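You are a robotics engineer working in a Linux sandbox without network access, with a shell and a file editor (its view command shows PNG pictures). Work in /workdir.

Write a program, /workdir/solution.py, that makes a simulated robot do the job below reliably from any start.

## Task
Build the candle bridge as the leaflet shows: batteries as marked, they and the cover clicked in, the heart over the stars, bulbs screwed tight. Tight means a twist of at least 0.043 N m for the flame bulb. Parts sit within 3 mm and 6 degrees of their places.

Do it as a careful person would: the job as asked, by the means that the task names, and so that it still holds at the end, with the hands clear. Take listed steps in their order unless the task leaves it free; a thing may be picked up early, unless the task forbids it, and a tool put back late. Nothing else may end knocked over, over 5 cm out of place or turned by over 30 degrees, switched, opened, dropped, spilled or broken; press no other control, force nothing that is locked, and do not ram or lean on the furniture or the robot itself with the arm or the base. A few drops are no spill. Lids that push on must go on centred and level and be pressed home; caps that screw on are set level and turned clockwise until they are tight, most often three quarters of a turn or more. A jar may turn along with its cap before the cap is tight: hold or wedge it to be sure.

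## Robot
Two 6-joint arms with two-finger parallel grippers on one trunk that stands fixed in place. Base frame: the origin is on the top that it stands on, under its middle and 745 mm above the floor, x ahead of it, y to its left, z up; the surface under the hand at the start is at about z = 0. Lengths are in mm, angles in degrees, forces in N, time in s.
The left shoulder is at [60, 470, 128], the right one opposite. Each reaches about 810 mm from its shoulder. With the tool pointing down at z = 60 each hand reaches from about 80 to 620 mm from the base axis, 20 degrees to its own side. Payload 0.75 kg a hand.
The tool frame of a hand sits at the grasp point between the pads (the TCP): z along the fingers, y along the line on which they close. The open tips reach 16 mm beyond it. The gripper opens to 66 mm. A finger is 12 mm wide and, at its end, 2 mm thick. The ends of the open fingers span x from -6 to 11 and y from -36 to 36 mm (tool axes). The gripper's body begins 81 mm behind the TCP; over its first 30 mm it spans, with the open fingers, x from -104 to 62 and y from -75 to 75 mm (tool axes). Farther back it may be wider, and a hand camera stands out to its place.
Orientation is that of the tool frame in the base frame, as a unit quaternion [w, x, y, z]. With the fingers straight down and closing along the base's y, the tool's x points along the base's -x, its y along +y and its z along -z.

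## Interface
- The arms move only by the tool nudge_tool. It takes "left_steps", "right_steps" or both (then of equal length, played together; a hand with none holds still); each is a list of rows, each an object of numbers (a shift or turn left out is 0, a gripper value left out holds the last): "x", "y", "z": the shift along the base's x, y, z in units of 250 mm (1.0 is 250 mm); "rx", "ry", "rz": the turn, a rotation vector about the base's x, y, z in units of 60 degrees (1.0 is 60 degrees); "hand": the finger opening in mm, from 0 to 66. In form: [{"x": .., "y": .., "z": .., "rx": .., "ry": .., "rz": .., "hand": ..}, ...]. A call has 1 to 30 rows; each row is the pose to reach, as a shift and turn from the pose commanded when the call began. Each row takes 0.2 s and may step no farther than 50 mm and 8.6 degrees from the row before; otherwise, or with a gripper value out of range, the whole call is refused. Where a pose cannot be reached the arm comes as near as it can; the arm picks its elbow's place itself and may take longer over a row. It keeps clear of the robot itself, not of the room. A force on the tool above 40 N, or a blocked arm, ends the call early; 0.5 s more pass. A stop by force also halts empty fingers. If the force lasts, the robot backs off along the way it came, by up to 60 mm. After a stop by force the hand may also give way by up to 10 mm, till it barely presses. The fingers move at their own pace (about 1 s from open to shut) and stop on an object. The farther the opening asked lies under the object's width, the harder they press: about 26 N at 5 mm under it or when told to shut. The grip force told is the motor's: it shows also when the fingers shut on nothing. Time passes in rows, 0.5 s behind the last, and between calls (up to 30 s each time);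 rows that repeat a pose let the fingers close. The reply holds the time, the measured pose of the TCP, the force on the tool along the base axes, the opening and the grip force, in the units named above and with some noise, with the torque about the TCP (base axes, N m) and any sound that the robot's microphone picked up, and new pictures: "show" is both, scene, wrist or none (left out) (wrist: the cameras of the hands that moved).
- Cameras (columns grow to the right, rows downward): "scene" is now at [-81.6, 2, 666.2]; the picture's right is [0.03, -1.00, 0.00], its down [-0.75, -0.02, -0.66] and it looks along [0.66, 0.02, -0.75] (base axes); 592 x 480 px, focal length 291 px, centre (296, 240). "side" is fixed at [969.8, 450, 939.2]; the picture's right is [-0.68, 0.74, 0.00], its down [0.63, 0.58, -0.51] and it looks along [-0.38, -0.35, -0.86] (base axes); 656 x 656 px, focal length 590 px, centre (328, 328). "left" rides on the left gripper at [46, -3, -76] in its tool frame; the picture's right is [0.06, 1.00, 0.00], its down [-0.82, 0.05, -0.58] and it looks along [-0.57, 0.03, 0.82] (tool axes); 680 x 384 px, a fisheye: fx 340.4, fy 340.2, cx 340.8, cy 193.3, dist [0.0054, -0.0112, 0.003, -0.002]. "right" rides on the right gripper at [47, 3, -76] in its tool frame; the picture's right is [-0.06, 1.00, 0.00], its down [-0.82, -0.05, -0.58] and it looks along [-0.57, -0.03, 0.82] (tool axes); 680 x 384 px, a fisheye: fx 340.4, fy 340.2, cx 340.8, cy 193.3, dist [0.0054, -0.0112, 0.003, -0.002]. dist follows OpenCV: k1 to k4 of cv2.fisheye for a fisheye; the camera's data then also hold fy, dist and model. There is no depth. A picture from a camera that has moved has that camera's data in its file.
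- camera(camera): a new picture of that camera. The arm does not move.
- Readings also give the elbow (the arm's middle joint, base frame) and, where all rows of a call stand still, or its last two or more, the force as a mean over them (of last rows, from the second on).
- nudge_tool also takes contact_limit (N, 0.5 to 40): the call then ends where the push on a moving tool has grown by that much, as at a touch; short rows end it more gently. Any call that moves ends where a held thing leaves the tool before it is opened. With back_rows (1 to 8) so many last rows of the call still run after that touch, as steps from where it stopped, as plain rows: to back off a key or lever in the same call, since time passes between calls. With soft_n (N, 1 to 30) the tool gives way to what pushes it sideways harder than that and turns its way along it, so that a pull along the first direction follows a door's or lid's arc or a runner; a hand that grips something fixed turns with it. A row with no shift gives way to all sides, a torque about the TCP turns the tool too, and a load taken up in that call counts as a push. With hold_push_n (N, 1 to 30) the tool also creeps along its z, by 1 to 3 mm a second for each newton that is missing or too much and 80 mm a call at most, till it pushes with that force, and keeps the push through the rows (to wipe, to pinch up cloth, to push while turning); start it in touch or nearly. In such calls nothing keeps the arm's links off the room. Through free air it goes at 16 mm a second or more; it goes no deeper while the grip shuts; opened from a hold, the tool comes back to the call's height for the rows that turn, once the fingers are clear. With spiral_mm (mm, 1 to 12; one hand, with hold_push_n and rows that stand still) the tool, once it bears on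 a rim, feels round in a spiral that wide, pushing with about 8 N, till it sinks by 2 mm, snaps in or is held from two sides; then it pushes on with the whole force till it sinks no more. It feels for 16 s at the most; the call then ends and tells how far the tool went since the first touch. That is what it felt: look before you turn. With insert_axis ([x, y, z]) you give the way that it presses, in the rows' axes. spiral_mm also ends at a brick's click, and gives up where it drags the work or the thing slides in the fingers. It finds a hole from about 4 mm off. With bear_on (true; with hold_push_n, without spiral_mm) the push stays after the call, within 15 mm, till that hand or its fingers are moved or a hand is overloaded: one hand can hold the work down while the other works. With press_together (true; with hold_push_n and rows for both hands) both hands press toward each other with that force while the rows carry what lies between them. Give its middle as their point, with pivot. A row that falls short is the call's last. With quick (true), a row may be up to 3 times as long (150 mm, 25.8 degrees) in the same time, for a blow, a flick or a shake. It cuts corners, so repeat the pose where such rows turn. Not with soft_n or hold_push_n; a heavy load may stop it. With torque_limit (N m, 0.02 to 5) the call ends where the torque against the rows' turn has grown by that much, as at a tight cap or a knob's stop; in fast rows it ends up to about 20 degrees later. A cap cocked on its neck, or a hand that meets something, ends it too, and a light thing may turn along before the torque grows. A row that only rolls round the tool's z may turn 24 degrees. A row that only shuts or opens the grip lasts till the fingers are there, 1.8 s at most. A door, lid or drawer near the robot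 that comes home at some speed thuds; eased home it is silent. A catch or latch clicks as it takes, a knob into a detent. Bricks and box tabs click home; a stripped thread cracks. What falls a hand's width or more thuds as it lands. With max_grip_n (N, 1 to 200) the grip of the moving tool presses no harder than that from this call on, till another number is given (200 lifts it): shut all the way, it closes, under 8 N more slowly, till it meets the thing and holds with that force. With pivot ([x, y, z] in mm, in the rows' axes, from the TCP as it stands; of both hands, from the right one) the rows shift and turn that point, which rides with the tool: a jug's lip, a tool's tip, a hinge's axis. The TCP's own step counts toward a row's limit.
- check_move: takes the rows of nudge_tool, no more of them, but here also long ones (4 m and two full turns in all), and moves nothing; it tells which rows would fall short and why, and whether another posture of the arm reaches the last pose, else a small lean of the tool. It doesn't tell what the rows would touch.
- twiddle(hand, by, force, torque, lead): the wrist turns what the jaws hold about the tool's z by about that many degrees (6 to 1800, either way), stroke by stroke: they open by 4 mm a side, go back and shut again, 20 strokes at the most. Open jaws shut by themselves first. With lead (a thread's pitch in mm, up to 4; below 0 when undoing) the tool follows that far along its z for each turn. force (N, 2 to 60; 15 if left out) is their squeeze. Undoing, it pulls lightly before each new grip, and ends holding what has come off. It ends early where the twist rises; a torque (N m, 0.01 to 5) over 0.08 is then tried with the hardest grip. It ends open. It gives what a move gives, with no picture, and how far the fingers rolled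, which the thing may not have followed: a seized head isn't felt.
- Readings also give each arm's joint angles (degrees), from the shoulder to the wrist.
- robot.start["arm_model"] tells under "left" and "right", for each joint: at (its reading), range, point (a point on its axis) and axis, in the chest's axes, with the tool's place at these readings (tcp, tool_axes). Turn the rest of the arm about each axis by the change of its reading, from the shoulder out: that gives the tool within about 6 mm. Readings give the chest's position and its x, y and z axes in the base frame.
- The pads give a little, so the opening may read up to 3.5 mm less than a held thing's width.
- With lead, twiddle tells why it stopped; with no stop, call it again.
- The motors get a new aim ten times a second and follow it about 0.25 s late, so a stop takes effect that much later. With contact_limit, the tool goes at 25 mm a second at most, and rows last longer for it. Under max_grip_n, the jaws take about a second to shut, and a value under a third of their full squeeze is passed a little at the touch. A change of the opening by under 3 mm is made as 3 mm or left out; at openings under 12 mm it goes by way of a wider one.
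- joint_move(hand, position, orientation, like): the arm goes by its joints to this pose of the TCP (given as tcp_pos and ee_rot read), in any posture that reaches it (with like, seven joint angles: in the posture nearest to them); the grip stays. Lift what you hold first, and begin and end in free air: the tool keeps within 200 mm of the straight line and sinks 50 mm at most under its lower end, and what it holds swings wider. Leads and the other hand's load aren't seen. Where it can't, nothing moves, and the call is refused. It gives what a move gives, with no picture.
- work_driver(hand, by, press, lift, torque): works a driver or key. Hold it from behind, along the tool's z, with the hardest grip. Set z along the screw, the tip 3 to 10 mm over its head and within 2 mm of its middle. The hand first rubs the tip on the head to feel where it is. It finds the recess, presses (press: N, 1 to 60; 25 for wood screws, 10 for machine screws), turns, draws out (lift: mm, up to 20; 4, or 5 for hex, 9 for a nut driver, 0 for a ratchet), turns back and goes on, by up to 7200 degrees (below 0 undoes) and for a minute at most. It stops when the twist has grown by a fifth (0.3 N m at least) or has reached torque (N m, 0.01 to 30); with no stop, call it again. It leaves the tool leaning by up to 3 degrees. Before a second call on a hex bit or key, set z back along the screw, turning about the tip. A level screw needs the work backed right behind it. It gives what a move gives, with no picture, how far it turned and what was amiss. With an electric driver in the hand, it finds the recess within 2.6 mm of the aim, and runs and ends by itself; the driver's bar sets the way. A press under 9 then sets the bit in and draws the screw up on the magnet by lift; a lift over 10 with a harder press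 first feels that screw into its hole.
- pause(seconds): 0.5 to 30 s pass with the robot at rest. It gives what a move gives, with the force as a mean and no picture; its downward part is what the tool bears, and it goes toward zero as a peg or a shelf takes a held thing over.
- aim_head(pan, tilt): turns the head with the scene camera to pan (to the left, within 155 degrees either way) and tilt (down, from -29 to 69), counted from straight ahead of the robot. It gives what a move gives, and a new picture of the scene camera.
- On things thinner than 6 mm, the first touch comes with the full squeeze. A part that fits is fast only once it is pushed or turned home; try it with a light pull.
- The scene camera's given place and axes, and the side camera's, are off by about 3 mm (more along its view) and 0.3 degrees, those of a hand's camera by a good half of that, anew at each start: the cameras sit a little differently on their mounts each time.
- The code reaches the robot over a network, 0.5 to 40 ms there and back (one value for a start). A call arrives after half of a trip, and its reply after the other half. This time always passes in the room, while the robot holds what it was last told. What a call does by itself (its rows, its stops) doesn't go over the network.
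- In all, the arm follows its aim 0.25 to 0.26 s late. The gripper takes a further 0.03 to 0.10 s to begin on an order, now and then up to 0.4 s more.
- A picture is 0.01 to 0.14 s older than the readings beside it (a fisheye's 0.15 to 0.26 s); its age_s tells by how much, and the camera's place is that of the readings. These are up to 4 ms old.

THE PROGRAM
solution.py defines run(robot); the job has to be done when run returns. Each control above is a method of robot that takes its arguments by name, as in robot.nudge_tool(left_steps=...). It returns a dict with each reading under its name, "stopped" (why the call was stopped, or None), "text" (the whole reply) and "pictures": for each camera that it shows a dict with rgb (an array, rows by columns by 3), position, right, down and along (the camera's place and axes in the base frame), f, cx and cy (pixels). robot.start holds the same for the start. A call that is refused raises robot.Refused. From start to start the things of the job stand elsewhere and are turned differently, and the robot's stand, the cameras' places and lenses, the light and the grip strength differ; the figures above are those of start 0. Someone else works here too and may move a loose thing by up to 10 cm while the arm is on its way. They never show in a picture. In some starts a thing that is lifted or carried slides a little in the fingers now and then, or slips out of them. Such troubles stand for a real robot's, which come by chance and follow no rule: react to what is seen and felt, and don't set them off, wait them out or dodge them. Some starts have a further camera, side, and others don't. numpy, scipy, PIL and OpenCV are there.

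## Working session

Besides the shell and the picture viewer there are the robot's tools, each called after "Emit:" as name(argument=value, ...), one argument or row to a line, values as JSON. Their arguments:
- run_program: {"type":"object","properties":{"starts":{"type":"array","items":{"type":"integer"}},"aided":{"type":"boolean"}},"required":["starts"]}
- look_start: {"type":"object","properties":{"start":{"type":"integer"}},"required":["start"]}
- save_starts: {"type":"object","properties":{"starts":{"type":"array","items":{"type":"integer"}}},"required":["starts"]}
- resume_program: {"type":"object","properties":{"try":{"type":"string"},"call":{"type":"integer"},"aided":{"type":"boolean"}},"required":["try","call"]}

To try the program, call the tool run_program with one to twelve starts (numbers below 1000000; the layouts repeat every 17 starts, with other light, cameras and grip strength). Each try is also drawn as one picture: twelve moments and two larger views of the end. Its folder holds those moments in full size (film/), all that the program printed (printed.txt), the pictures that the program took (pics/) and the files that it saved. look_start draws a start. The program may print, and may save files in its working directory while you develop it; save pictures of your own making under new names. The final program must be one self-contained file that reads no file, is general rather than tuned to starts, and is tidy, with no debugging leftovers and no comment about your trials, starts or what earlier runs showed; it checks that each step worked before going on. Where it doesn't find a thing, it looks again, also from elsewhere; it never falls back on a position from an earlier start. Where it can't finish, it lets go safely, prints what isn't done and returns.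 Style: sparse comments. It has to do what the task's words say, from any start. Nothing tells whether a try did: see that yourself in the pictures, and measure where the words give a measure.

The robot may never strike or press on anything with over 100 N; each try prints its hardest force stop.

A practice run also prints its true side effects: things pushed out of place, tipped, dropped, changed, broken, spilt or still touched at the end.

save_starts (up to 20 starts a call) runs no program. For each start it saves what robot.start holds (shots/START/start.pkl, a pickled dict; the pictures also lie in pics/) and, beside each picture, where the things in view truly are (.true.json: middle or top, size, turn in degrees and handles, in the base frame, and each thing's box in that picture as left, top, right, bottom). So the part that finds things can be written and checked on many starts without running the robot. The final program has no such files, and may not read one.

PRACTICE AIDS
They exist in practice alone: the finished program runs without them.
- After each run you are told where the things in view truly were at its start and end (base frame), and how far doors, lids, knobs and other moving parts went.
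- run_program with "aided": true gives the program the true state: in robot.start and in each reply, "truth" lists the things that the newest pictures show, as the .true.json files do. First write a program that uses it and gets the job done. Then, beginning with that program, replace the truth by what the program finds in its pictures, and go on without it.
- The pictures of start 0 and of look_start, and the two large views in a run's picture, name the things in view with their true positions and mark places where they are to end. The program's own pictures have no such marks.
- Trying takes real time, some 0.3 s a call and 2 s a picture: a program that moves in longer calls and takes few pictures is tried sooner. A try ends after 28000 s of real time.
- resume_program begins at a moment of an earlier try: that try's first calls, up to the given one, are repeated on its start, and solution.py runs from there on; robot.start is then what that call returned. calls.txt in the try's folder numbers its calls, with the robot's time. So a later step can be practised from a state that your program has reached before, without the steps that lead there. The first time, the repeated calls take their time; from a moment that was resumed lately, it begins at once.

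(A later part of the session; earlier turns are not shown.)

```bash
cd /workdir && cat src/30_view.py src/35_find.py src/45_bench.py
```

```text
# ---------------------------------------------------------------- pictures and fitting

class View:
    """A picture with the pose of its camera and whatever blocks its sight."""

    def __init__(self, picture):
        self.rgb = picture['rgb'].astype(np.float32)
        u, _, v = np.linalg.svd(np.c_[picture['right'], picture['down'], picture['along']])
        self.pose = at(*picture['position'])
        self.pose[:3, :3] = u @ v
        self.f = np.array([picture['f'], picture.get('fy', picture['f'])])
        self.centre = np.array([picture['cx'], picture['cy']]) - .5
        self.dist = picture.get('dist')
        self.log = np.log(cv2.GaussianBlur(self.rgb, (0, 0), .8) + 12)
        self.blocker = Shape()
        self.doubt = np.zeros((6, 0))
        self._slopes = {}

    def _bend(self, t):
        return t * (1 + t * t * np.polyval(self.dist[::-1], t * t))

    def pixels(self, q):
        if self.dist is None:
            return q[..., :2] / np.maximum(q[..., 2:], 1e-3) * self.f + self.centre
        r = np.hypot(q[..., 0], q[..., 1]) + 1e-9
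        t = np.minimum(np.arctan2(r, q[..., 2]), 1.5)
        return q[..., :2] * (self._bend(t) / r)[..., None] * self.f + self.centre

    def project(self, points):
        return self.pixels(carry(inv(self.pose), points))

    def mm_per_px(self, q):
        return np.linalg.norm(q, axis=-1) / self.f[0]

    def rays(self, uv):
        m = (np.asarray(uv, float) - self.centre) / self.f
        r = np.linalg.norm(m, axis=-1, keepdims=True) + 1e-9
        t = np.arctan(r) if self.dist is None else r
        for _ in range(0 if self.dist is None else 4):
            t = t + r - self._bend(t)
        return np.concatenate([m / r * np.sin(t), np.cos(t)], -1) @ self.pose[:3, :3].T

    def on_level(self, uv, z):
        d = self.rays(uv)
        return pos(self.pose) + d * (z - self.pose[2, 3]) / np.minimum(d[..., 2:], -.02)

    def inside(self, uv, rim=4):
        h, w = self.rgb.shape[:2]
        ok = (uv[..., 0] > rim) & (uv[..., 0] < w - 1 - rim) & (uv[..., 1] > rim) & (uv[..., 1] < h - 1 - rim)
        return ok if self.dist is None else ok & (np.linalg.norm(uv - self.centre, axis=-1) < 355)

    def clear(self, q):
        """Which points (camera frame) the picture can show."""
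        return self.inside(self.pixels(q)) & ~self.blocker.hides(np.zeros(3), q, spare=0, grow=1.2)

    def slopes(self, blur):
        if blur not in self._slopes:
            smooth = cv2.GaussianBlur(self.log, (0, 0), blur)
            self._slopes[blur] = [np.gradient(smooth, axis=a) * 2.5 * np.hypot(blur, 1.3) for a in (1, 0)]
        return self._slopes[blur]

    def sample(self, image, uv):
        uv = uv.astype(np.float32)
        return cv2.remap(image, uv[..., 0], uv[..., 1], cv2.INTER_LINEAR, borderMode=cv2.BORDER_REPLICATE)


class Fit:
    """Fits a shape to a view. The columns of `slack` are the one-sigma twists that its pose may take."""

    def __init__(self, view, shape, pose, slack, camera=True, search=True):
        self.view, self.shape, self.prior = view, shape, pose
        self.doubt = view.doubt if camera else np.zeros((6, 0))
        self.k = self.doubt.shape[1]
        self.slack = slack
        self.basis = np.c_[-lever(pos(pose) - pos(view.pose)) @ self.doubt, slack]
        self.z = np.zeros(self.basis.shape[1])
        self.information = np.zeros((len(self.z),) * 2)
        self.seen = self.matched = 0
        self.scatter = np.inf
        best = None
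        for z in self._starts() if search else [self.z]:
            self.z = z
            for reach in (7, 5, 3.5, 2.5, 2.5):
                self._refine(reach)
            merit = self.matched - .4 * self.seen - self.z @ self.z
            if best is None or merit > best[0]:
                best = merit, self.z, self.information, self.seen, self.matched, self.scatter
        _, self.z, self.information, self.seen, self.matched, self.scatter = best
        self.camera, self.pose = self._poses(self.z)
        self.share = self.matched / max(self.seen, 1)

    def _poses(self, z):
        return (twisted(self.view.pose, self.doubt @ z[:self.k]), twisted(self.prior, self.slack @ z[self.k:]))

    def _edges(self, z, everywhere=False):
        camera, pose = self._poses(z)
        T = inv(camera) @ pose
        p, out, kind = self.shape.edges(pos(inv(T)))
        q, out = carry(T, p), out @ T[:3, :3].T
        keep = self.view.inside(self.view.pixels(q), -30) if everywhere else self.view.clear(q)
        q, out, kind = q[keep], out[keep], kind[keep]
        R = camera[:3, :3]
        arm = (q - pos(T)) @ R.T
        basis = np.c_[-lever(pos(pose) - pos(camera)) @ self.doubt, self.slack]
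        moves = basis[None, :3] + np.cross(basis[3:].T[None] * RAD, arm[:, None]).transpose(0, 2, 1)
        return q, out, kind, np.einsum('ji,njk->nik', R, moves)

    def _starts(self):
        """Promising poses from a random search over the prior, narrowed in rounds."""
        view, rng = self.view, np.random.default_rng(0)
        q, out, kind, moves = self._edges(self.z, everywhere=True)
        if len(q) < 6:
            return [self.z]
        pick = rng.permutation(len(q))[:220]
        q, out, kind, moves = q[pick], out[pick], kind[pick], moves[pick]
        uv, mix = view.pixels(q), MIXES[np.where(kind == ANY, LIGHT, kind)]
        normal = unit(view.pixels(q + .2 * out) - uv)
        grid = np.stack(np.meshgrid(np.arange(0, view.rgb.shape[1], 4.), np.arange(0, view.rgb.shape[0], 4.)), -1)
        rays = view.rays(grid.reshape(-1, 2)) @ view.pose[:3, :3]
        usable = view.clear(rays * np.median(np.linalg.norm(q, axis=1))).reshape(grid.shape[:2]).astype(np.float32)
        sensitivity = (view.pixels(q[:, None] + .02 * moves.transpose(0, 2, 1)) - uv[:, None]) / .02
        gain, axes = np.linalg.eigh(np.einsum('nia,nja->ij', sensitivity, sensitivity) / len(q))
        gain = np.sqrt(np.maximum(gain, 1e-9))
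        if gain.max() < 1.5:
            return [self.z]

        def score(zs, blur):
            p = view.pixels(q + np.einsum('nik,sk->sni', moves, zs))
            gx, gy = (np.einsum('snc,nc->sn', view.sample(g, p), mix) for g in view.slopes(blur))
            rise = -(gx * normal[:, 0] + gy * normal[:, 1])
            rise = np.where(kind == ANY, abs(rise), rise)
            rise = np.clip((rise - .6 * abs(gx * normal[:, 1] - gy * normal[:, 0])) / .3, 0, 1)
            ok = view.sample(usable, p / 4) * view.inside(p)
            return (rise * ok + .25 * (1 - ok)).mean(1) - .004 * (zs * zs).sum(1)

        live = gain > .7
        zs = (rng.normal(size=(int(np.clip(60 * gain.max(), 300, 3000)), len(gain))) * 1.3 * live) @ axes.T
        starts = zs[:0]
        for blur, step in ((5., 7.), (5., 5.), (3., 3.5), (3., 2.5), (1.5, 2.), (1.5, 0.)):
            if blur > gain.max() and step:
                continue
            order = np.argsort(-score(zs, blur))
            starts = []
            for z in zs[order[:400]]:
                if len(starts) < 12 and all(norm((z - s) @ axes * gain) > 3 + step for s in starts):
                    starts.append(z)
            noise = rng.normal(size=(70 * len(starts), len(gain))) * np.minimum(step / gain, .8) * live
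            zs = np.vstack([starts, np.repeat(starts, 70, 0) + noise @ axes.T])
        return starts[:3]

    def _offsets(self, q, out, kind, reach):
        """How far out (px) the picture's edge lies from each model point, and how sure that is."""
        view = self.view
        t = np.arange(-reach - 4, reach + 4.1, .5)
        uv = view.pixels(q[:, None] + out[:, None] * (view.mm_per_px(q)[:, None] * t)[..., None])
        slope = -gaussian_filter1d(view.sample(view.log, uv), 1.5, axis=1, order=1) * 8
        rise = np.where(kind[:, None] == ANY, .5 * np.linalg.norm(slope, axis=2),
                        np.einsum('ntc,nc->nt', slope, MIXES[kind]))
        peak = (rise[:, 8:-8] >= rise[:, 7:-9]) & (rise[:, 8:-8] >= rise[:, 9:-7])
        merit = np.minimum(rise[:, 8:-8], .5) * peak * np.exp(-.5 * (t[8:-8] / reach) ** 2)
        rows, i = np.arange(len(q)), merit.argmax(1) + 8
        strength = np.where(merit.max(1) > 0, rise[rows, i], 0)

        # The edge lies where the colour changes fastest between the colours on its two sides.
        colour = view.sample(view.rgb, uv)
        change = unit(colour[rows, i + 5] - colour[rows, i - 5])
        steep = gaussian_filter1d(np.einsum('ntc,nc->nt', colour, change), 2., order=1)
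        i = i - 3 + steep[rows[:, None], i[:, None] + np.arange(-3, 4)].argmax(1)
        a, b, c = steep[rows, i - 1], steep[rows, i], steep[rows, i + 1]
        offset = t[i] + .25 * np.clip((a - c) / np.minimum(a - 2 * b + c, -1e-6), -1, 1)
        return offset, np.clip((strength - .05) / .1, 0, 1)

    def _refine(self, reach):
        q, out, kind, moves = self._edges(self.z)
        self.seen, self.matched = len(q), 0
        if len(q) < 4:
            return
        offset, sure = self._offsets(q, out, kind, reach)
        J = np.einsum('ni,nik->nk', out, moves) / self.view.mm_per_px(q)[:, None]
        step, spread = np.zeros(len(self.z)), reach / 4
        for _ in range(6):
            miss = offset - J @ step
            weight = sure / (1 + (miss / spread) ** 2) ** 2 / (1.5 * spread) ** 2
            self.information = J.T @ (weight[:, None] * J)
            step = np.linalg.solve(self.information + np.eye(len(step)), J.T @ (weight * offset) - self.z)
        self.z = self.z + step
        miss = abs(offset - J @ step)
        good = (sure > .3) & (miss < 1.2)
        self.matched = int(good.sum())
        self.scatter = float(np.sqrt(np.mean(miss[good] ** 2))) if good.any() else np.inf

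    def spread(self):
        """The one-sigma twists that remain of the pose as the camera sees it."""
        return self.basis @ np.linalg.cholesky(np.linalg.inv(self.information + np.eye(len(self.z))))

    def good(self, share=.55, count=20):
        return self.share >= share and self.matched >= count


def slack(shift=0., rise=0., tilt=0., spin=0.):
    """Twists for a thing that stands on a level surface."""
    return np.diag([shift, shift, rise, tilt, tilt, spin])

# ---------------------------------------------------------------- finding things by colour

# For each thing: a colour, and the height, length and width of the patch that has it.
PATCHES = {'plinth': ('red', 30, 336, 90), 'tray': ('green', 8, 340, 250), 'leaflet': ('pale', 0, 188, 420),
           'battery': ('blue', 5, 36, 26), 'cover': ('grey', 3, 190, 60), 'arch': ('gold', 168, 16, 16),
           'ring': ('gold', 8, 34, 34), 'sleeve': ('white', 32, 30, 30), 'bulb': ('gold', 25, 24, 24)}


def coloured(log, name):
    """Which pixels (log R, G, B) have a thing's colour."""
    warm, yellow, light = log[..., 0] - log[..., 1], log[..., 1] - log[..., 2], log.mean(-1)
    return {'red': (warm > .48) & (yellow < .62 * warm),
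            'green': (warm < .01) & (yellow > .08) & (yellow < .5),
            'blue': (warm < .04) & (yellow < -.04),
            'gold': (yellow > .6) & (warm < .8 * yellow),
            'grey': (abs(warm - .07) < .08) & (abs(yellow - .08) < .11) & (light > 3.7) & (light < 4.9),
            'pale': (abs(warm - .07) < .09) & (yellow < .28) & (yellow > .03),
            'white': (abs(warm - .07) < .09) & (yellow < .28) & (yellow > .03) & (light > 4.6)}[name]


def scan(view, kind, yaws, xs, ys, count=1, cell=4.):
    """The level poses at which a thing's patch best covers its colour, each with how well it does."""
    colour, height, long, wide = PATCHES[kind]
    points = np.stack(np.meshgrid(np.arange(*xs, cell), np.arange(*ys, cell), [height]), -1)[:, :, 0]
    mask = coloured(view.sample(view.log, view.project(points)), colour)
    mask[mask] = view.clear(carry(inv(view.pose), points[mask]))
    r = int(np.hypot(long, wide) / 2 / cell) + 6
    grid = np.stack(np.meshgrid(*[np.arange(-r, r + 1) * cell] * 2), -1)
    scores = []
    for yaw in yaws:
        out = (abs(grid @ turn(Z * yaw)[:2, :2]) - (long / 2, wide / 2)).max(-1)
        kernel = (out < 0) / (out < 0).sum() - .25 * ((out >= 0) & (out < 20)) / ((out >= 0) & (out < 20)).sum()
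        scores.append(cv2.filter2D(mask.astype(np.float32), -1, kernel, borderType=cv2.BORDER_CONSTANT))
    scores, found = np.array(scores), []
    for _ in range(count):
        k, *i = np.unravel_index(scores.argmax(), scores.shape)
        point = points[tuple(i)]
        found.append((flat(*point[:2], 0, yaws[k]), scores[k][tuple(i)]))
        scores[:, np.linalg.norm(points - point, axis=-1) < wide] = 0
    return found


def contrast(view, mix, T, these, those):
    """How much more of a mix of colours some points of a thing show than others."""
    tints = []
    for points in (carry(T, these), carry(T, those)):
        points = points[view.clear(carry(inv(view.pose), points))]
        if not len(points):
            raise Trouble('a marking is hidden')
        tints.append(np.median(view.sample(view.log, view.project(points)[None])[0] @ MIXES[mix]))
    return tints[0] - tints[1]


def lattice(xs, ys, zs):
    return np.stack(np.meshgrid(xs, ys, zs), -1).reshape(-1, 3)
# ---------------------------------------------------------------- the bench: what is where, and how to get there

TIPS = at(-2.5, 0, -17)
TILTS = range(0, 46, 2)
SHEET_RIM = np.linspace(SHEET, np.roll(SHEET, 1, 0), 40).reshape(-1, 3)
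WEIGHTS = {'plinth': 4.5, 'battery': .7, 'cover': .4, 'arch': 1.6}
RESTS = {'battery': 13., 'cover': 4., 'arch': 18.5}


class Thing:
    """A thing lies free, or rides at its place on a host: another thing or an arm."""

    def __init__(self, kind, shape, pose):
        self.kind, self.shape, self.weight = kind, shape, WEIGHTS.get(kind, 0.)
        self.host, self.place, self.origin, self.doubt = None, pose, pose, 6.

    @property
    def pose(self):
        return self.place if self.host is None else self.host.pose @ self.place

    def put(self, host, place, doubt=3.):
        self.host, self.place, self.doubt = host, place, doubt

    def part_of(self, other):
        return self is other or isinstance(self.host, Thing) and self.host.part_of(other)


def vantage(arm, eye, target):
    """The tool's pose that puts its camera at a point, looking at another."""
    T = downward(heading(target - eye), angle_between(target - eye, -Z) - 35)
    return shifted(T, eye - pos(T @ arm.mount))


class Bench:
    def __init__(self, robot):
        self.robot = robot
        self.arms = self.left, self.right = Arm(robot, 'left'), Arm(robot, 'right')
        self.things, self.trays, self.leaflet = [], [], None

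    def add(self, kind, shape, pose):
        self.things.append(Thing(kind, shape, pose))
        return self.things[-1]

    def other(self, arm):
        return self.right if arm is self.left else self.left

    # ---- getting about

    def obstacles(self, arm, skip, points, within):
        """The solids near some points, but for the arm's own and the skipped things."""
        room, other = Shape(), self.other(arm)
        if other not in skip:
            room.add(hand_shape(other.opening), other.pose)
        for thing in self.things:
            radius = np.linalg.norm(np.vstack(thing.shape.corners), axis=1).max()
            near = np.linalg.norm(points - pos(thing.pose), axis=1).min() < radius + within
            if near and thing not in skip and thing is not arm.held:
                room.add(thing.shape, thing.pose, edges=False)
        return room

    def clearance(self, arm, poses, skip=(), opening=None, load=True):
        hulls = [arm.hull(T, opening, load) for T in poses]
        room = self.obstacles(arm, skip, np.vstack([points[::3] for points, _ in hulls]), 70)
        room.box((-2000, -2000, -50), (2000, 2000, -4))
        gaps = [(room.gap(points) - radii).min() for points, radii in hulls]
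        if self.leaflet and self.leaflet not in skip:
            gaps = np.minimum(gaps, [arm.elbow_room(T, carry(self.leaflet.pose, SHEET_RIM)) for T in poses])
        return np.array(gaps)

    def choose(self, arm, options, poses, skip=(), opening=None, ease=20, load=False):
        """The first option for which the arm reaches all of poses(option) with ease and keeps clear."""
        gaps = {}
        for spare, margin in ((ease, 7), (14, 7), (8, 4), (2, 1)):
            for i, option in enumerate(options):
                if all(arm.reaches(T, spare) for T in poses(option)):
                    if i not in gaps:
                        gaps[i] = self.clearance(arm, poses(option), skip, opening, load).min()
                    if gaps[i] >= margin:
                        return option
        raise Trouble(f'the {arm.side} arm finds no posture for it')

    def route(self, arm, goal, margin=22.):
        """A clear way to the goal: direct, or else up, across and down."""
        start = arm.pose
        ends = self.clearance(arm, [start, goal])
        best = -np.inf, None
        for height in (0, *np.arange(min(start[2, 3], goal[2, 3]) + 30, 420, 30)):
            a, b = (arm.within(up(T, height - T[2, 3])) if height > T[2, 3] else T for T in (start, goal))
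            poses = arm.swing(a, b, 45)
            poses = (line(start, a, 30) if a is not start else []) + poses + (line(b, goal, 30) if b is not goal else [])
            if not all(arm.reaches(T, -4) for T in poses):
                continue
            near = [np.array([norm(pos(T) - pos(end)) for T in poses]) for end in (start, goal)]
            need = np.minimum(np.minimum(ends[0] - 1 + .15 * near[0], ends[1] - 1 + .15 * near[1]), margin)
            spare = (self.clearance(arm, poses) - need).min()
            if spare > best[0]:
                best = spare, poses
            if spare >= 0:
                break
        if best[0] < -margin / 2:
            raise Trouble(f'no clear way for the {arm.side} arm')
        return best[1]

    def travel(self, arm, goal):
        if not arm.follow(self.route(arm, goal)):
            raise Trouble(f'the {arm.side} arm was stopped on its way')

    def home(self, arm):
        return at(310, arm.base[1, 3] * 1.08, 300) @ downward(0)

    def park(self, arm):
        if norm(pos(arm.pose) - pos(self.home(arm))) > 30:
            self.travel(arm, self.home(arm))

    # ---- seeing

    def whole(self, thing):
        """The shape of a thing with all that rides on it."""
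        shape = Shape()
        for part in self.things:
            if part.part_of(thing):
                shape.add(part.shape, inv(thing.pose) @ part.pose)
        return shape

    def fit(self, arm, view, shape, pose, give, skip, **options):
        """Fits a shape, minding what else stands in the camera's way."""
        own = view.blocker
        sights = np.linspace(pos(view.pose), pos(pose), 6)
        view.blocker = Shape().add(own).add(self.obstacles(arm, skip, sights, 60), inv(view.pose), edges=False)
        fit = Fit(view, shape, pose, give, **options)
        view.blocker = own
        return fit

    def sight(self, arm, thing, view=None, least=.5):
        """Fits a free thing in the arm's picture; updates its pose and the arm's calibration."""
        view = view or arm.look()
        fit = self.fit(arm, view, self.whole(thing), thing.pose, slack(thing.doubt, .2, .05, thing.doubt / 3),
                       [part for part in self.things if part.part_of(thing)])
        if not fit.good(least, 20):
            return None
        thing.put(None, arm.learn(fit) if fit.k else fit.pose)
        return fit

    def need(self, arm, thing, view=None, least=.5):
        fit = self.sight(arm, thing, view, least)
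        if fit is None:
            raise Trouble(f'the {thing.kind} is not where it was')
        return fit
```

```bash
cd /workdir && cat src/40_arm.py
```

```text
# ---------------------------------------------------------------- arms

UPPER, FORE, HAND, BEND, STRETCH = 305.85, 300., 199.9, 11.227, 600.
JOINT_LOW, JOINT_HIGH = np.array([-120, -70, 14, -170, 8, -171]), np.array([120, 68, 160, 170, 123, 171])
MOUNTS = {'left': at(46.6, -2.65, -76.1) @ turn([-28.06, -26.42, 83.62]),
          'right': at(46.9, 2.45, -76.3) @ turn([-26.9, -28.45, 90.22])}
WANDER = np.array([1.2, 1.2, 1.2, .3, .3, .3])
STILL = np.array([.025, .12, .12, .08, .08, .12])
SOFTNESS = np.array([0, 12., 14., 40., 40., 0]) / 1000
OPEN = 66.
UPPER_ARM = upper_arm_shape()


def links(q):
    """Frames at the elbow, the wrist and the grasp point, from the shoulder."""
    elbow = turn(Z * q[0]) @ turn(Y * (q[1] + BEND)) @ at(z=UPPER)
    wrist = elbow @ turn(Y * (q[2] - BEND)) @ at(z=FORE)
    return elbow, wrist, wrist @ turn(Z * q[3]) @ turn(Y * q[4]) @ turn(Z * q[5]) @ at(z=HAND)


def joints(T):
    w = carry(T, -Z * HAND)
    d = np.clip(norm(w), 100, UPPER + FORE - .01)
    shoulder = angle_between(w, Z) - np.arccos((d * d + UPPER ** 2 - FORE ** 2) / (2 * d * UPPER)) / RAD - BEND
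    elbow = 180 - np.arccos((UPPER ** 2 + FORE ** 2 - d * d) / (2 * UPPER * FORE)) / RAD + BEND
    M = (turn(Z * heading(w)) @ turn(Y * (shoulder + elbow))).T @ T
    return np.array([heading(w), shoulder, elbow, heading(M[:3, 2]), angle_between(M[:3, 2], Z),
                     heading((-M[2, 0], M[2, 1]))])


def jacobian(q):
    T = links(q)[2]
    return np.array([twist_between(T, links(q + d * 1e-3)[2]) * 1e3 for d in np.eye(6)]).T


def lag(q, way, weight=0.):
    """How far each joint's command must lead it, against weight and friction, when it moves that way."""
    elbow, wrist, tool = (pos(T) @ turn(Z * q[0])[:3, 0] for T in links(q))
    out = (elbow + wrist) / 2
    up = np.array([.17, -.5, .05, .13, .12, .15])
    down = -np.array([.17, .9 + .003 * out, .85, .13, .3, .15])
    return (up + down) / 2 + way * (up - down) / 2 + weight * jacobian(q)[2] * SOFTNESS


def eased(distance, angle, step):
    """Shares of a move that eases in and out, one for each row."""
    n = int(np.ceil(1.5 * max(distance / step, angle / min(6., step / 2), 1)))
    s = np.arange(1, n + 1) / n
    return s * s * (3 - 2 * s)


def line(A, B, step=30.):
    w = twist_between(A, B)
    return [twisted(A, w * s) for s in eased(norm(w[:3]), norm(w[3:]), step)]


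def skin(low, high, gap):
    """Points on the faces of a box."""
    grid = np.stack(np.meshgrid(*[np.linspace(a, b, int((b - a) / gap) + 2) for a, b in zip(low, high)]), -1)
    return grid[((grid == low) | (grid == high)).any(-1)]


BODY = [((-22, -76, -104), (22, 76, -78)), ((22, -13, -97), (63, 13, -75)), ((-106, -30, -148), (-30, 30, -100))]
BODY_POINTS = np.vstack([skin(*box, gap) for box, gap in zip(BODY, (13, 13, 20))])


def hand_shape(opening):
    s = finger_shape(opening).box((-38, -38, -240), (38, 38, -100))
    for box in BODY:
        s.box(*box)
    return s


def hand_points(opening):
    """Points on the hull of the gripper, in the tool frame."""
    slices = np.vstack(finger_shape(opening).corners).reshape(-1, 2, 4, 3)
    rims = np.concatenate([slices, (slices + slices[:, :, [1, 3, 0, 2]]) / 2], 2)
    return np.vstack([BODY_POINTS, np.linspace(rims[:, 0], rims[:, 1], 3, endpoint=False).reshape(-1, 3)])


class Arm:
    """One arm. Poses given to it and taken from it are true ones: it learns its own errors from its camera."""

    def __init__(self, robot, side):
        self.robot, self.side = robot, side
        start = robot.start
        self.base = at(*np.add(start['arm_model'][side]['point'][1], np.round(start['chest position'])))
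        self.mirror = np.array([-1, 1, 1, -1, 1, -1]) if side == 'left' else np.ones(6)
        # Joint offsets, the camera's place on its mount, and a twist for what these leave unexplained nearby.
        self.errors = np.zeros(18)
        self.covariance = np.diag(np.r_[1.5, 1.2, 1.5, 3, 2.5, 2.5, 1.6, 1.6, 1.6, .15, .15, .15, WANDER] ** 2)
        self.q = self.command = self.held = self.dropped = self.stopped = self.view = None
        self.span, self.snapped = 0., False
        self.take(start)
        self.rest()

    # ---- state

    def take(self, reply):
        w, x, y, z = reply[self.side + '_ee_rot']
        T = at(*reply[self.side + '_tcp_pos'])
        T[:3, :3] = Rotation.from_quat([x, y, z, w]).as_matrix()
        q = np.delete(reply[self.side + '_joint angles'], 2) * self.mirror
        sureness = np.array([.5, .5, .5, .9, .9, .9])
        J, miss = jacobian(q) * sureness[:, None], twist_between(self.base @ links(q)[2], T) * sureness
        q = q + np.linalg.solve(J.T @ J + np.eye(6), J.T @ miss)
        if self.q is not None:
            w = twist_between(links(self.q)[2], links(q)[2])
            keep = np.r_[np.ones(12), np.full(6, np.exp(-(norm(w[:3]) + 2 * norm(w[3:])) / 400))]
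            self.errors *= keep
            self.covariance *= np.outer(keep, keep)
            self.covariance[12:, 12:] += np.diag(WANDER ** 2 * (1.01 - keep[12:] ** 2))
        self.q, self.reply, self.opening = q, reply, reply[self.side + '_opening']
        self.snapped |= any(sound in str(reply.get('heard')) for sound in ('snap', 'click'))

    def _tool(self, errors):
        return twisted(self.base @ links(self.q + errors[:6])[2], errors[12:])

    def _camera(self, errors):
        return self._tool(errors) @ twisted(MOUNTS[self.side], errors[6:12])

    @property
    def pose(self):
        return self._tool(self.errors)

    @property
    def mount(self):
        return twisted(MOUNTS[self.side], self.errors[6:12])

    @property
    def weight(self):
        return self.held.weight if self.held else 0.

    @property
    def twist(self):
        """The torque with which the roll joint turns clockwise, its own friction included."""
        return -float(self.pose[:3, 2] @ self.reply[self.side + '_torque'])

    def bearing(self, point):
        return heading(point - pos(self.base))

    def joints_for(self, T):
        return joints(inv(self.base) @ twisted(T, -self.errors[12:])) - self.errors[:6]

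    def stretch(self, T):
        """The distance from shoulder to wrist, as the motors would read it, or in truth if that is more."""
        true = norm(carry(T, -Z * HAND) - pos(self.base))
        return max(true, norm(pos(links(self.joints_for(T))[1])))

    def reaches(self, T, spare=0.):
        q, play = self.joints_for(T), max(-spare / 2, 0)
        return (self.stretch(T) <= STRETCH - spare
                and bool(np.all((q > JOINT_LOW - play) & (q < JOINT_HIGH + play))))

    def within(self, T, spare=6.):
        """T, drawn toward the shoulder and turned as far as the joints require."""
        for _ in range(6):
            over = self.stretch(T) - STRETCH + spare
            if over > 0:
                T = shifted(T, unit((pos(self.base) - carry(T, -Z * HAND)) * (1, 1, 0)) * (over + .5))
        q = self.joints_for(T)
        return T @ inv(links(q)[2]) @ links(np.clip(q, JOINT_LOW + 1, JOINT_HIGH - 1))[2]

    def hull(self, T, opening=None, load=True):
        """Centres and radii of balls that stand for the forearm, the gripper and what it holds."""
        elbow, wrist, _ = (pos(self.base @ frame) for frame in links(joints(inv(self.base) @ T)))
        arm = np.vstack([np.linspace(elbow, wrist, 8), np.linspace(wrist, carry(T, -Z * 135), 3)[1:]])
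        hand = hand_points(self.opening if opening is None else opening)
        if self.held and load:
            hand = np.vstack([hand, carry(self.held.place, np.vstack(self.held.shape.corners))])
        return np.vstack([arm, carry(T, hand)]), np.r_[np.full(len(arm), 38.), np.zeros(len(hand))]

    def elbow_room(self, T, points):
        q = joints(inv(self.base) @ T)
        return UPPER_ARM.gap(carry(inv(self.base @ turn(Z * q[0]) @ turn(Y * q[1])), points)).min()

    # ---- seeing

    def look(self):
        picture = self.robot.camera(camera=self.side)['pictures'][self.side]
        view = View(picture)
        view.pose, self.view = self._camera(self.errors), view
        view.blocker = Shape().add(finger_shape(self.opening), inv(self.mount))
        view.slopes_of_camera = np.array([twist_between(view.pose, self._camera(self.errors + d * 1e-3)) * 1e3
                                          for d in np.eye(18)]).T
        J = view.slopes_of_camera
        view.doubt = np.linalg.cholesky(J @ self.covariance @ J.T + np.diag([.2, .2, .2, .06, .06, .06]) ** 2)
        return view

    def learn(self, fit):
        """Takes in what a fit has shown about the camera's pose."""
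        view = fit.view
        after = np.linalg.inv(np.eye(len(fit.z)) + fit.information)[:6, :6]
        gain = self.covariance @ view.slopes_of_camera.T @ np.linalg.inv(view.doubt.T)
        self.errors = self.errors + gain @ fit.z[:6]
        self.covariance = self.covariance - gain @ (np.eye(6) - after) @ gain.T
        view.pose, view.doubt = self._camera(self.errors), np.zeros((6, 0))
        return view.pose @ inv(fit.camera) @ fit.pose

    def find_fingertips(self):
        """Measures where the camera sits on the hand, from the open fingers in its picture."""
        view = self.look()
        view.pose, view.blocker = self.mount, Shape()
        view.doubt = np.linalg.cholesky(self.covariance[6:12, 6:12])
        fit = Fit(view, fingertip_shape(self.opening), np.eye(4), np.zeros((6, 0)))
        if fit.good(.75):
            view.slopes_of_camera = np.eye(18)[6:12]
            self.learn(fit)

    # ---- moving

    def _rows(self, commands, hand):
        rows, last = [], self.command
        for command in commands:
            w = twist_between(last, command)
            n = int(np.ceil(max(norm(w[:3]) / 48, norm(w[3:]) / 8.3, 1e-6)))
            rows += [twisted(last, w * (k + 1) / n) for k in range(n)]
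            last = command
        for i in range(0, len(rows), 20 if len(rows) > 30 else 30):
            part = rows[i:i + (20 if len(rows) > 30 else 30)]
            steps = [dict(zip(('x', 'y', 'z', 'rx', 'ry', 'rz'),
                              map(float, twist_between(self.command, row) / (250, 250, 250, 60, 60, 60))))
                     for row in part]
            yield part[-1], [dict(step, hand=float(hand)) for step in steps] if hand is not None else steps

    def _lead(self, q, way):
        return self.base @ links(q + lag(q, way, self.weight))[2]

    def rest(self):
        """Lets the arm rest where it is, with no push. This also makes its command known again."""
        self.command = self._lead(self.q, 0)
        x, y, z, w = Rotation.from_matrix(self.command[:3, :3]).as_quat().tolist()
        self.take(self.robot.joint_move(hand=self.side, position=pos(self.command).tolist(), orientation=[w, x, y, z],
                                        like=list(self.reply[self.side + '_joint angles'])))

    def send(self, commands, hand=None, **options):
        """Plays raw commands; tells whether they ran to their end."""
        for end, steps in self._rows(commands, hand):
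            self.take(self.robot.nudge_tool(**{self.side + '_steps': steps}, **options))
            self.stopped = self.reply['stopped']
            if self.stopped:
                self.rest()
            else:
                self.command = end
            if hand is None and self.held and (self.opening < self.span - 3 or 'left the' in (self.stopped or '')):
                self.dropped = self.let_go()
                raise Trouble(f'the {self.dropped.kind} slipped out')
            if self.stopped:
                return False
        return True

    def follow(self, poses):
        """Passes through the poses, one a row, each joint led by its lag; the move may end in touch."""
        commands, last, way = [], self.q, np.zeros(6)
        for q in map(self.joints_for, poses):
            moves = abs(q - last) > STILL
            way, last = np.where(moves, np.sign(q - last), way), np.where(moves, q, last)
            commands.append(self._lead(q, way))
        return self.send(commands + commands[-1:] * 2)

    def glide(self, goal, step):
        return self.follow(line(self.pose, goal, step))

    def go(self, goal, step=30.):
        """A straight move through free air."""
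        if not self.glide(goal, step):
            raise Trouble(f'the {self.side} arm was stopped on its way')

    def swing(self, A, B, step):
        """Poses from A to B with all joints turning evenly."""
        a, b = (joints(inv(self.base) @ T) for T in (A, B))
        return [self.base @ links(a + s * (b - a))[2] for s in eased(norm(pos(B) - pos(A)), abs(b - a).max(), step)]

    def settle(self, T, across=.4, upright=1.5, tries=10):
        """Homes in on T through free air; joints that are in place are left idle in their play."""
        goal = self.joints_for(T)
        for _ in range(tries):
            miss = twist_between(self.pose, T)
            if norm(miss[:2]) < across and abs(miss[2]) < upright and norm(miss[3:]) < across + .15:
                return True
            need = goal - self.q
            way = np.sign(need) * (abs(need) > STILL)
            lead = joints(inv(self.base) @ self.command) - self.q
            edge = lag(goal, .85 * way, self.weight)
            lead = edge + way * np.clip(way * (lead - edge), 0, .5)
            if not self.send([self.base @ links(np.where(way, goal, self.q) + lead)[2]] * 3):
                raise Trouble(f'the {self.side} arm was stopped on its way')
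        return False

    def bear(self, T, force, rows=3):
        """Pushes straight down with about that force from T, or falls through to where the push is spent."""
        q = self.joints_for(T)
        way = np.sign(np.linalg.lstsq(jacobian(q), -np.eye(6)[2], rcond=None)[0]) * (0, 1, 1, 0, 1, 0)
        goal = self.base @ links(q + lag(q, way, self.weight - force))[2]
        return self.send(line(self.command, goal, 8.) + [goal] * rows)

    def roll(self, angle):
        """Turns the last joint alone, clockwise for a hand that points down."""
        parts = int(abs(angle) // 90) + 1
        return self.send([self.command @ turn(Z * angle * min(k + 1, parts) / parts) for k in range(parts + 1)])

    def fingers(self, opening, **options):
        self.send([self.command] * 3, opening, **options)

    def let_go(self):
        thing, self.held = self.held, None
        thing.put(None, thing.pose)
        return thing
```

```bash
cd /workdir && cat src/50_job.py
```

```text
# ---------------------------------------------------------------- handling

PINCH = np.array([2.5, 0, 12])
PUSHES = (4, 8, 12, 16, 20, 24, 28)
SURE = .62
# For each large thing: its possible headings, and where on the bench to seek it.
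LARGE = {'plinth': (range(0, 180, 4), (230, 720), (-620, 620)),
         'left tray': (range(-44, 46, 3), (230, 720), (100, 700)),
         'right tray': (range(-44, 46, 3), (230, 720), (-700, 0)),
         'leaflet': (range(-20, 21, 2), (0, 330), (-420, 420))}


def leaning(T, lean):
    """A tool pose, leant toward one of its fingers."""
    return T @ at(*PINCH) @ turn(X * lean) @ at(*-PINCH)


class Hands(Bench):
    def head_view(self, pan=0., tilt=48.):
        return View(self.robot.aim_head(pan=pan, tilt=tilt)['pictures']['scene'])

    def spot(self, kind, shape, view=None):
        """Finds one of the large things with the head camera."""
        for aim in ((0, 48), (0, 40), (15, 55), (-15, 55)):
            view = view or self.head_view(*aim)
            (T, cover), = scan(view, kind.split()[-1], *LARGE[kind])
            fit = Fit(view, shape, T @ at(x=94 * (kind == 'leaflet')), slack(10, 0, 0, 3))
            if cover > .3 and fit.good(.4):
                return fit.pose
            view = None
        raise Trouble(f'the {kind} is not in sight')

    def face(self, arm, T, eye, target):
        """Brings the camera of an open hand to a point of the frame T, looking at another."""
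        pose = arm.within(vantage(arm, carry(T, eye), carry(T, target)))
        if norm(twist_between(arm.pose, pose)) > 8:
            self.travel(arm, pose)
        if arm.opening < OPEN - 3:
            arm.fingers(OPEN)

    def overlook(self, arm, point, head, away=85.):
        """Holds the open hand over a point."""
        def pose(option):
            return at(*point) @ downward(*option[:2]) @ TIPS @ at(z=-away - option[2])
        options = [(head + swerve, tilt, more) for more in (0, 40, 80) for swerve in (0, -25, 25, arm.bearing(point) - head)
                   for tilt in TILTS[::2]]
        self.travel(arm, pose(self.choose(arm, options, lambda option: [pose(option)], opening=OPEN)))
        if arm.opening < OPEN - 3:
            arm.fingers(OPEN)

    def locate(self, arm, thing, head):
        for last in (False, True):
            top = carry(thing.pose, np.vstack(thing.shape.corners))[:, 2].max()
            self.overlook(arm, np.r_[pos(thing.pose)[:2], top], head, 70)
            if (self.need if last else self.sight)(arm, thing, least=SURE):
                return
            self.search(arm, thing)

    def resting(self, thing, T):
        """The pose of a thing that stands on the bench or a tray at that place."""
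        trays = [np.all(abs(pos(inv(tray.pose) @ T)[:2]) < (TRAY_LONG / 2, TRAY_WIDE / 2)) for tray in self.trays]
        return flat(*pos(T)[:2], TRAY_Z * any(trays) + RESTS.get(thing.kind, 0), yaw_of(T))

    def search(self, arm, thing):
        """Looks all round for a thing that is not where it was."""
        if thing.kind in LARGE:
            for each in self.arms:
                self.park(each)
            found = self.spot(thing.kind, self.whole(thing))
            thing.put(None, found @ turn(Z * 180 * (abs(wrap(yaw_of(found) - yaw_of(thing.pose))) > 90)), 6.)
            return
        last = pos(thing.pose) * (1, 1, 0)
        lookouts = lattice((330, 460, 590), np.arange(-70, 600, 130) * np.sign(arm.base[1, 3]), [0])
        for point in [last, *sorted(lookouts, key=lambda point: norm(point - last))]:
            try:
                self.overlook(arm, point + Z * (70 + 130 * (thing.kind == 'arch')), arm.bearing(point), 120)
            except Trouble:
                continue
            found = self.recognise(arm, thing, point)
            if found is not None:
                thing.put(None, found, 6.)
                return
        raise Trouble(f'the {thing.kind} is nowhere to be seen')

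    def recognise(self, arm, thing, point):
        """The pose of a small thing, if the arm's picture shows it somewhere round a point."""
        view = arm.look()
        view.blocker.add(self.obstacles(arm, [thing], point[None], 400), inv(view.pose), edges=False)
        yaws = yaw_of(thing.pose) + np.arange(-90, 90, 10 if thing.kind in ('battery', 'cover') else 90)[1:]
        twins = [pos(other.pose) for other in self.things if other.kind == thing.kind and other is not thing]
        fits = []
        for T, cover in scan(view, thing.kind, yaws, point[0] + (-200, 200), point[1] + (-240, 240), 5):
            for way in (0, 180) if thing.kind == 'battery' else (0,):
                if cover > .12:
                    fits.append(Fit(view, thing.shape, self.resting(thing, T @ turn(Z * way)), slack(10, .5, .1, 10)))
        fits = [fit for fit in fits if fit.good(SURE) and all(norm(pos(fit.pose) - twin) > 15 for twin in twins)]
        return max(fits, key=lambda fit: fit.share).pose if fits else None

    def grasp(self, arm, thing, hold, opening, width, away, squeeze=200, lean=0.):
        """Takes a thing; hold(pose) gives the tool's pose for it."""
        def aim(away=0.):
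            return leaning(hold(thing.pose), lean) @ at(z=-away)
        self.travel(arm, aim(away))
        self.need(arm, thing, least=SURE)
        arm.fingers(opening)
        arm.settle(aim(away), 1., 3.)
        arm.go(aim(4), 12.)
        arm.settle(aim(), .6, 1.2, tries=6)
        arm.fingers(0, max_grip_n=squeeze)
        if not width - 4.5 < arm.opening < width + 2 + abs(lean) / 3:
            raise Trouble(f'missed the {thing.kind}')
        # The jaws centre and square the thing; what remains of the miss is a slide and a turn between them.
        miss = inv(arm.pose) @ hold(thing.pose)
        slide = np.r_[carry(miss, PINCH) - PINCH, rotvec(miss)] * (1, 0, 1, 0, 1, 0)
        thing.origin = thing.pose
        thing.put(arm, twisted(inv(hold(thing.pose)) @ thing.pose, slide, PINCH))
        arm.held, arm.span = thing, arm.opening

    def play(self, arm, sizes=(2, .5, 2, 2, 3, 1.5)):
        """The twists that the held thing may take in the fingers."""
        T = arm.pose
        return lever(pos(arm.held.pose) - carry(T, PINCH)) @ np.kron(np.eye(2), T[:3, :3]) @ np.diag(sizes)

    def inspect(self, arm):
        """A picture in which it is measured how the held thing sits in the fingers."""
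        view, thing = arm.look(), arm.held
        fit = Fit(view, thing.shape, thing.pose, self.play(arm), camera=False)
        if not fit.good(SURE):
            wider = Fit(view, thing.shape, thing.pose, 3 * self.play(arm), camera=False)
            fit = wider if wider.share > fit.share + .08 else fit
        if not fit.good(.45, 10):
            raise Trouble(f'the {thing.kind} sits badly in the fingers')
        thing.place = inv(arm.pose) @ fit.pose
        view.blocker.add(thing.shape, inv(view.pose) @ fit.pose, edges=False)
        return view

    def release(self, arm, opening, host, place):
        arm.rest()
        arm.let_go().put(host, place)
        arm.fingers(opening)

    def press(self, arm, goal, forces=PUSHES, low=-np.inf):
        """Pushes down ever harder until something snaps, or the hand stalls below a height."""
        for force in forces:
            height = arm.pose[2, 3]
            if arm.snapped or not arm.bear(up(goal, height - goal[2, 3]), force):
                return
            if height - 1 < arm.pose[2, 3] < low:
                return

    def tamp(self, arm, point, head, opening, forces, skip):
        """Presses on a point with the tips of the empty fingers."""
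        def pose(tilt, height=0.):
            return at(*point) @ at(z=height) @ downward(head, tilt) @ at(-2.5 - min(tilt / 2, 4.5), 0, -17)
        tilt = self.choose(arm, TILTS, lambda t: [pose(t, z) for z in (0, 30)], skip, opening)
        self.travel(arm, pose(tilt, 30))
        arm.fingers(opening)
        arm.go(pose(tilt, 14), 8.)
        arm.settle(pose(tilt, 12), .7, 2.)
        arm.glide(pose(tilt), 4.)
        self.press(arm, pose(tilt), forces)
        arm.rest()
        arm.go(pose(tilt, 30), 8.)

    def withdraw(self, arm):
        """Rises until the hand and its load are clear."""
        arm.rest()
        for _ in range(4):
            if self.clearance(arm, [arm.pose])[0] > 18:
                break
            arm.glide(arm.within(up(arm.pose, 24), 2), 8.)

    def recover(self):
        for thing in self.things:
            thing.doubt = max(thing.doubt, 8.)
        for arm in self.arms:
            if arm.dropped:
                thing, arm.dropped = arm.dropped, None
                thing.put(None, self.resting(thing, thing.pose), 8.)
            if not arm.held and arm.opening < 45:
                arm.fingers(max(arm.opening, arm.span) + 6)
            self.withdraw(arm)

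    def set_back(self, arm):
        """Returns what a hand holds to where it was taken from, and clears the hand."""
        if not arm.held and arm.opening < 45:
            arm.fingers(max(arm.opening, arm.span) + 6)
        self.withdraw(arm)
        if arm.held:
            thing = arm.held
            goal = thing.origin @ inv(thing.place)
            self.travel(arm, arm.within(up(goal, 30)))
            arm.glide(goal, 5.)
            self.release(arm, arm.span + 12, None, thing.origin)
            self.withdraw(arm)
        self.park(arm)
```

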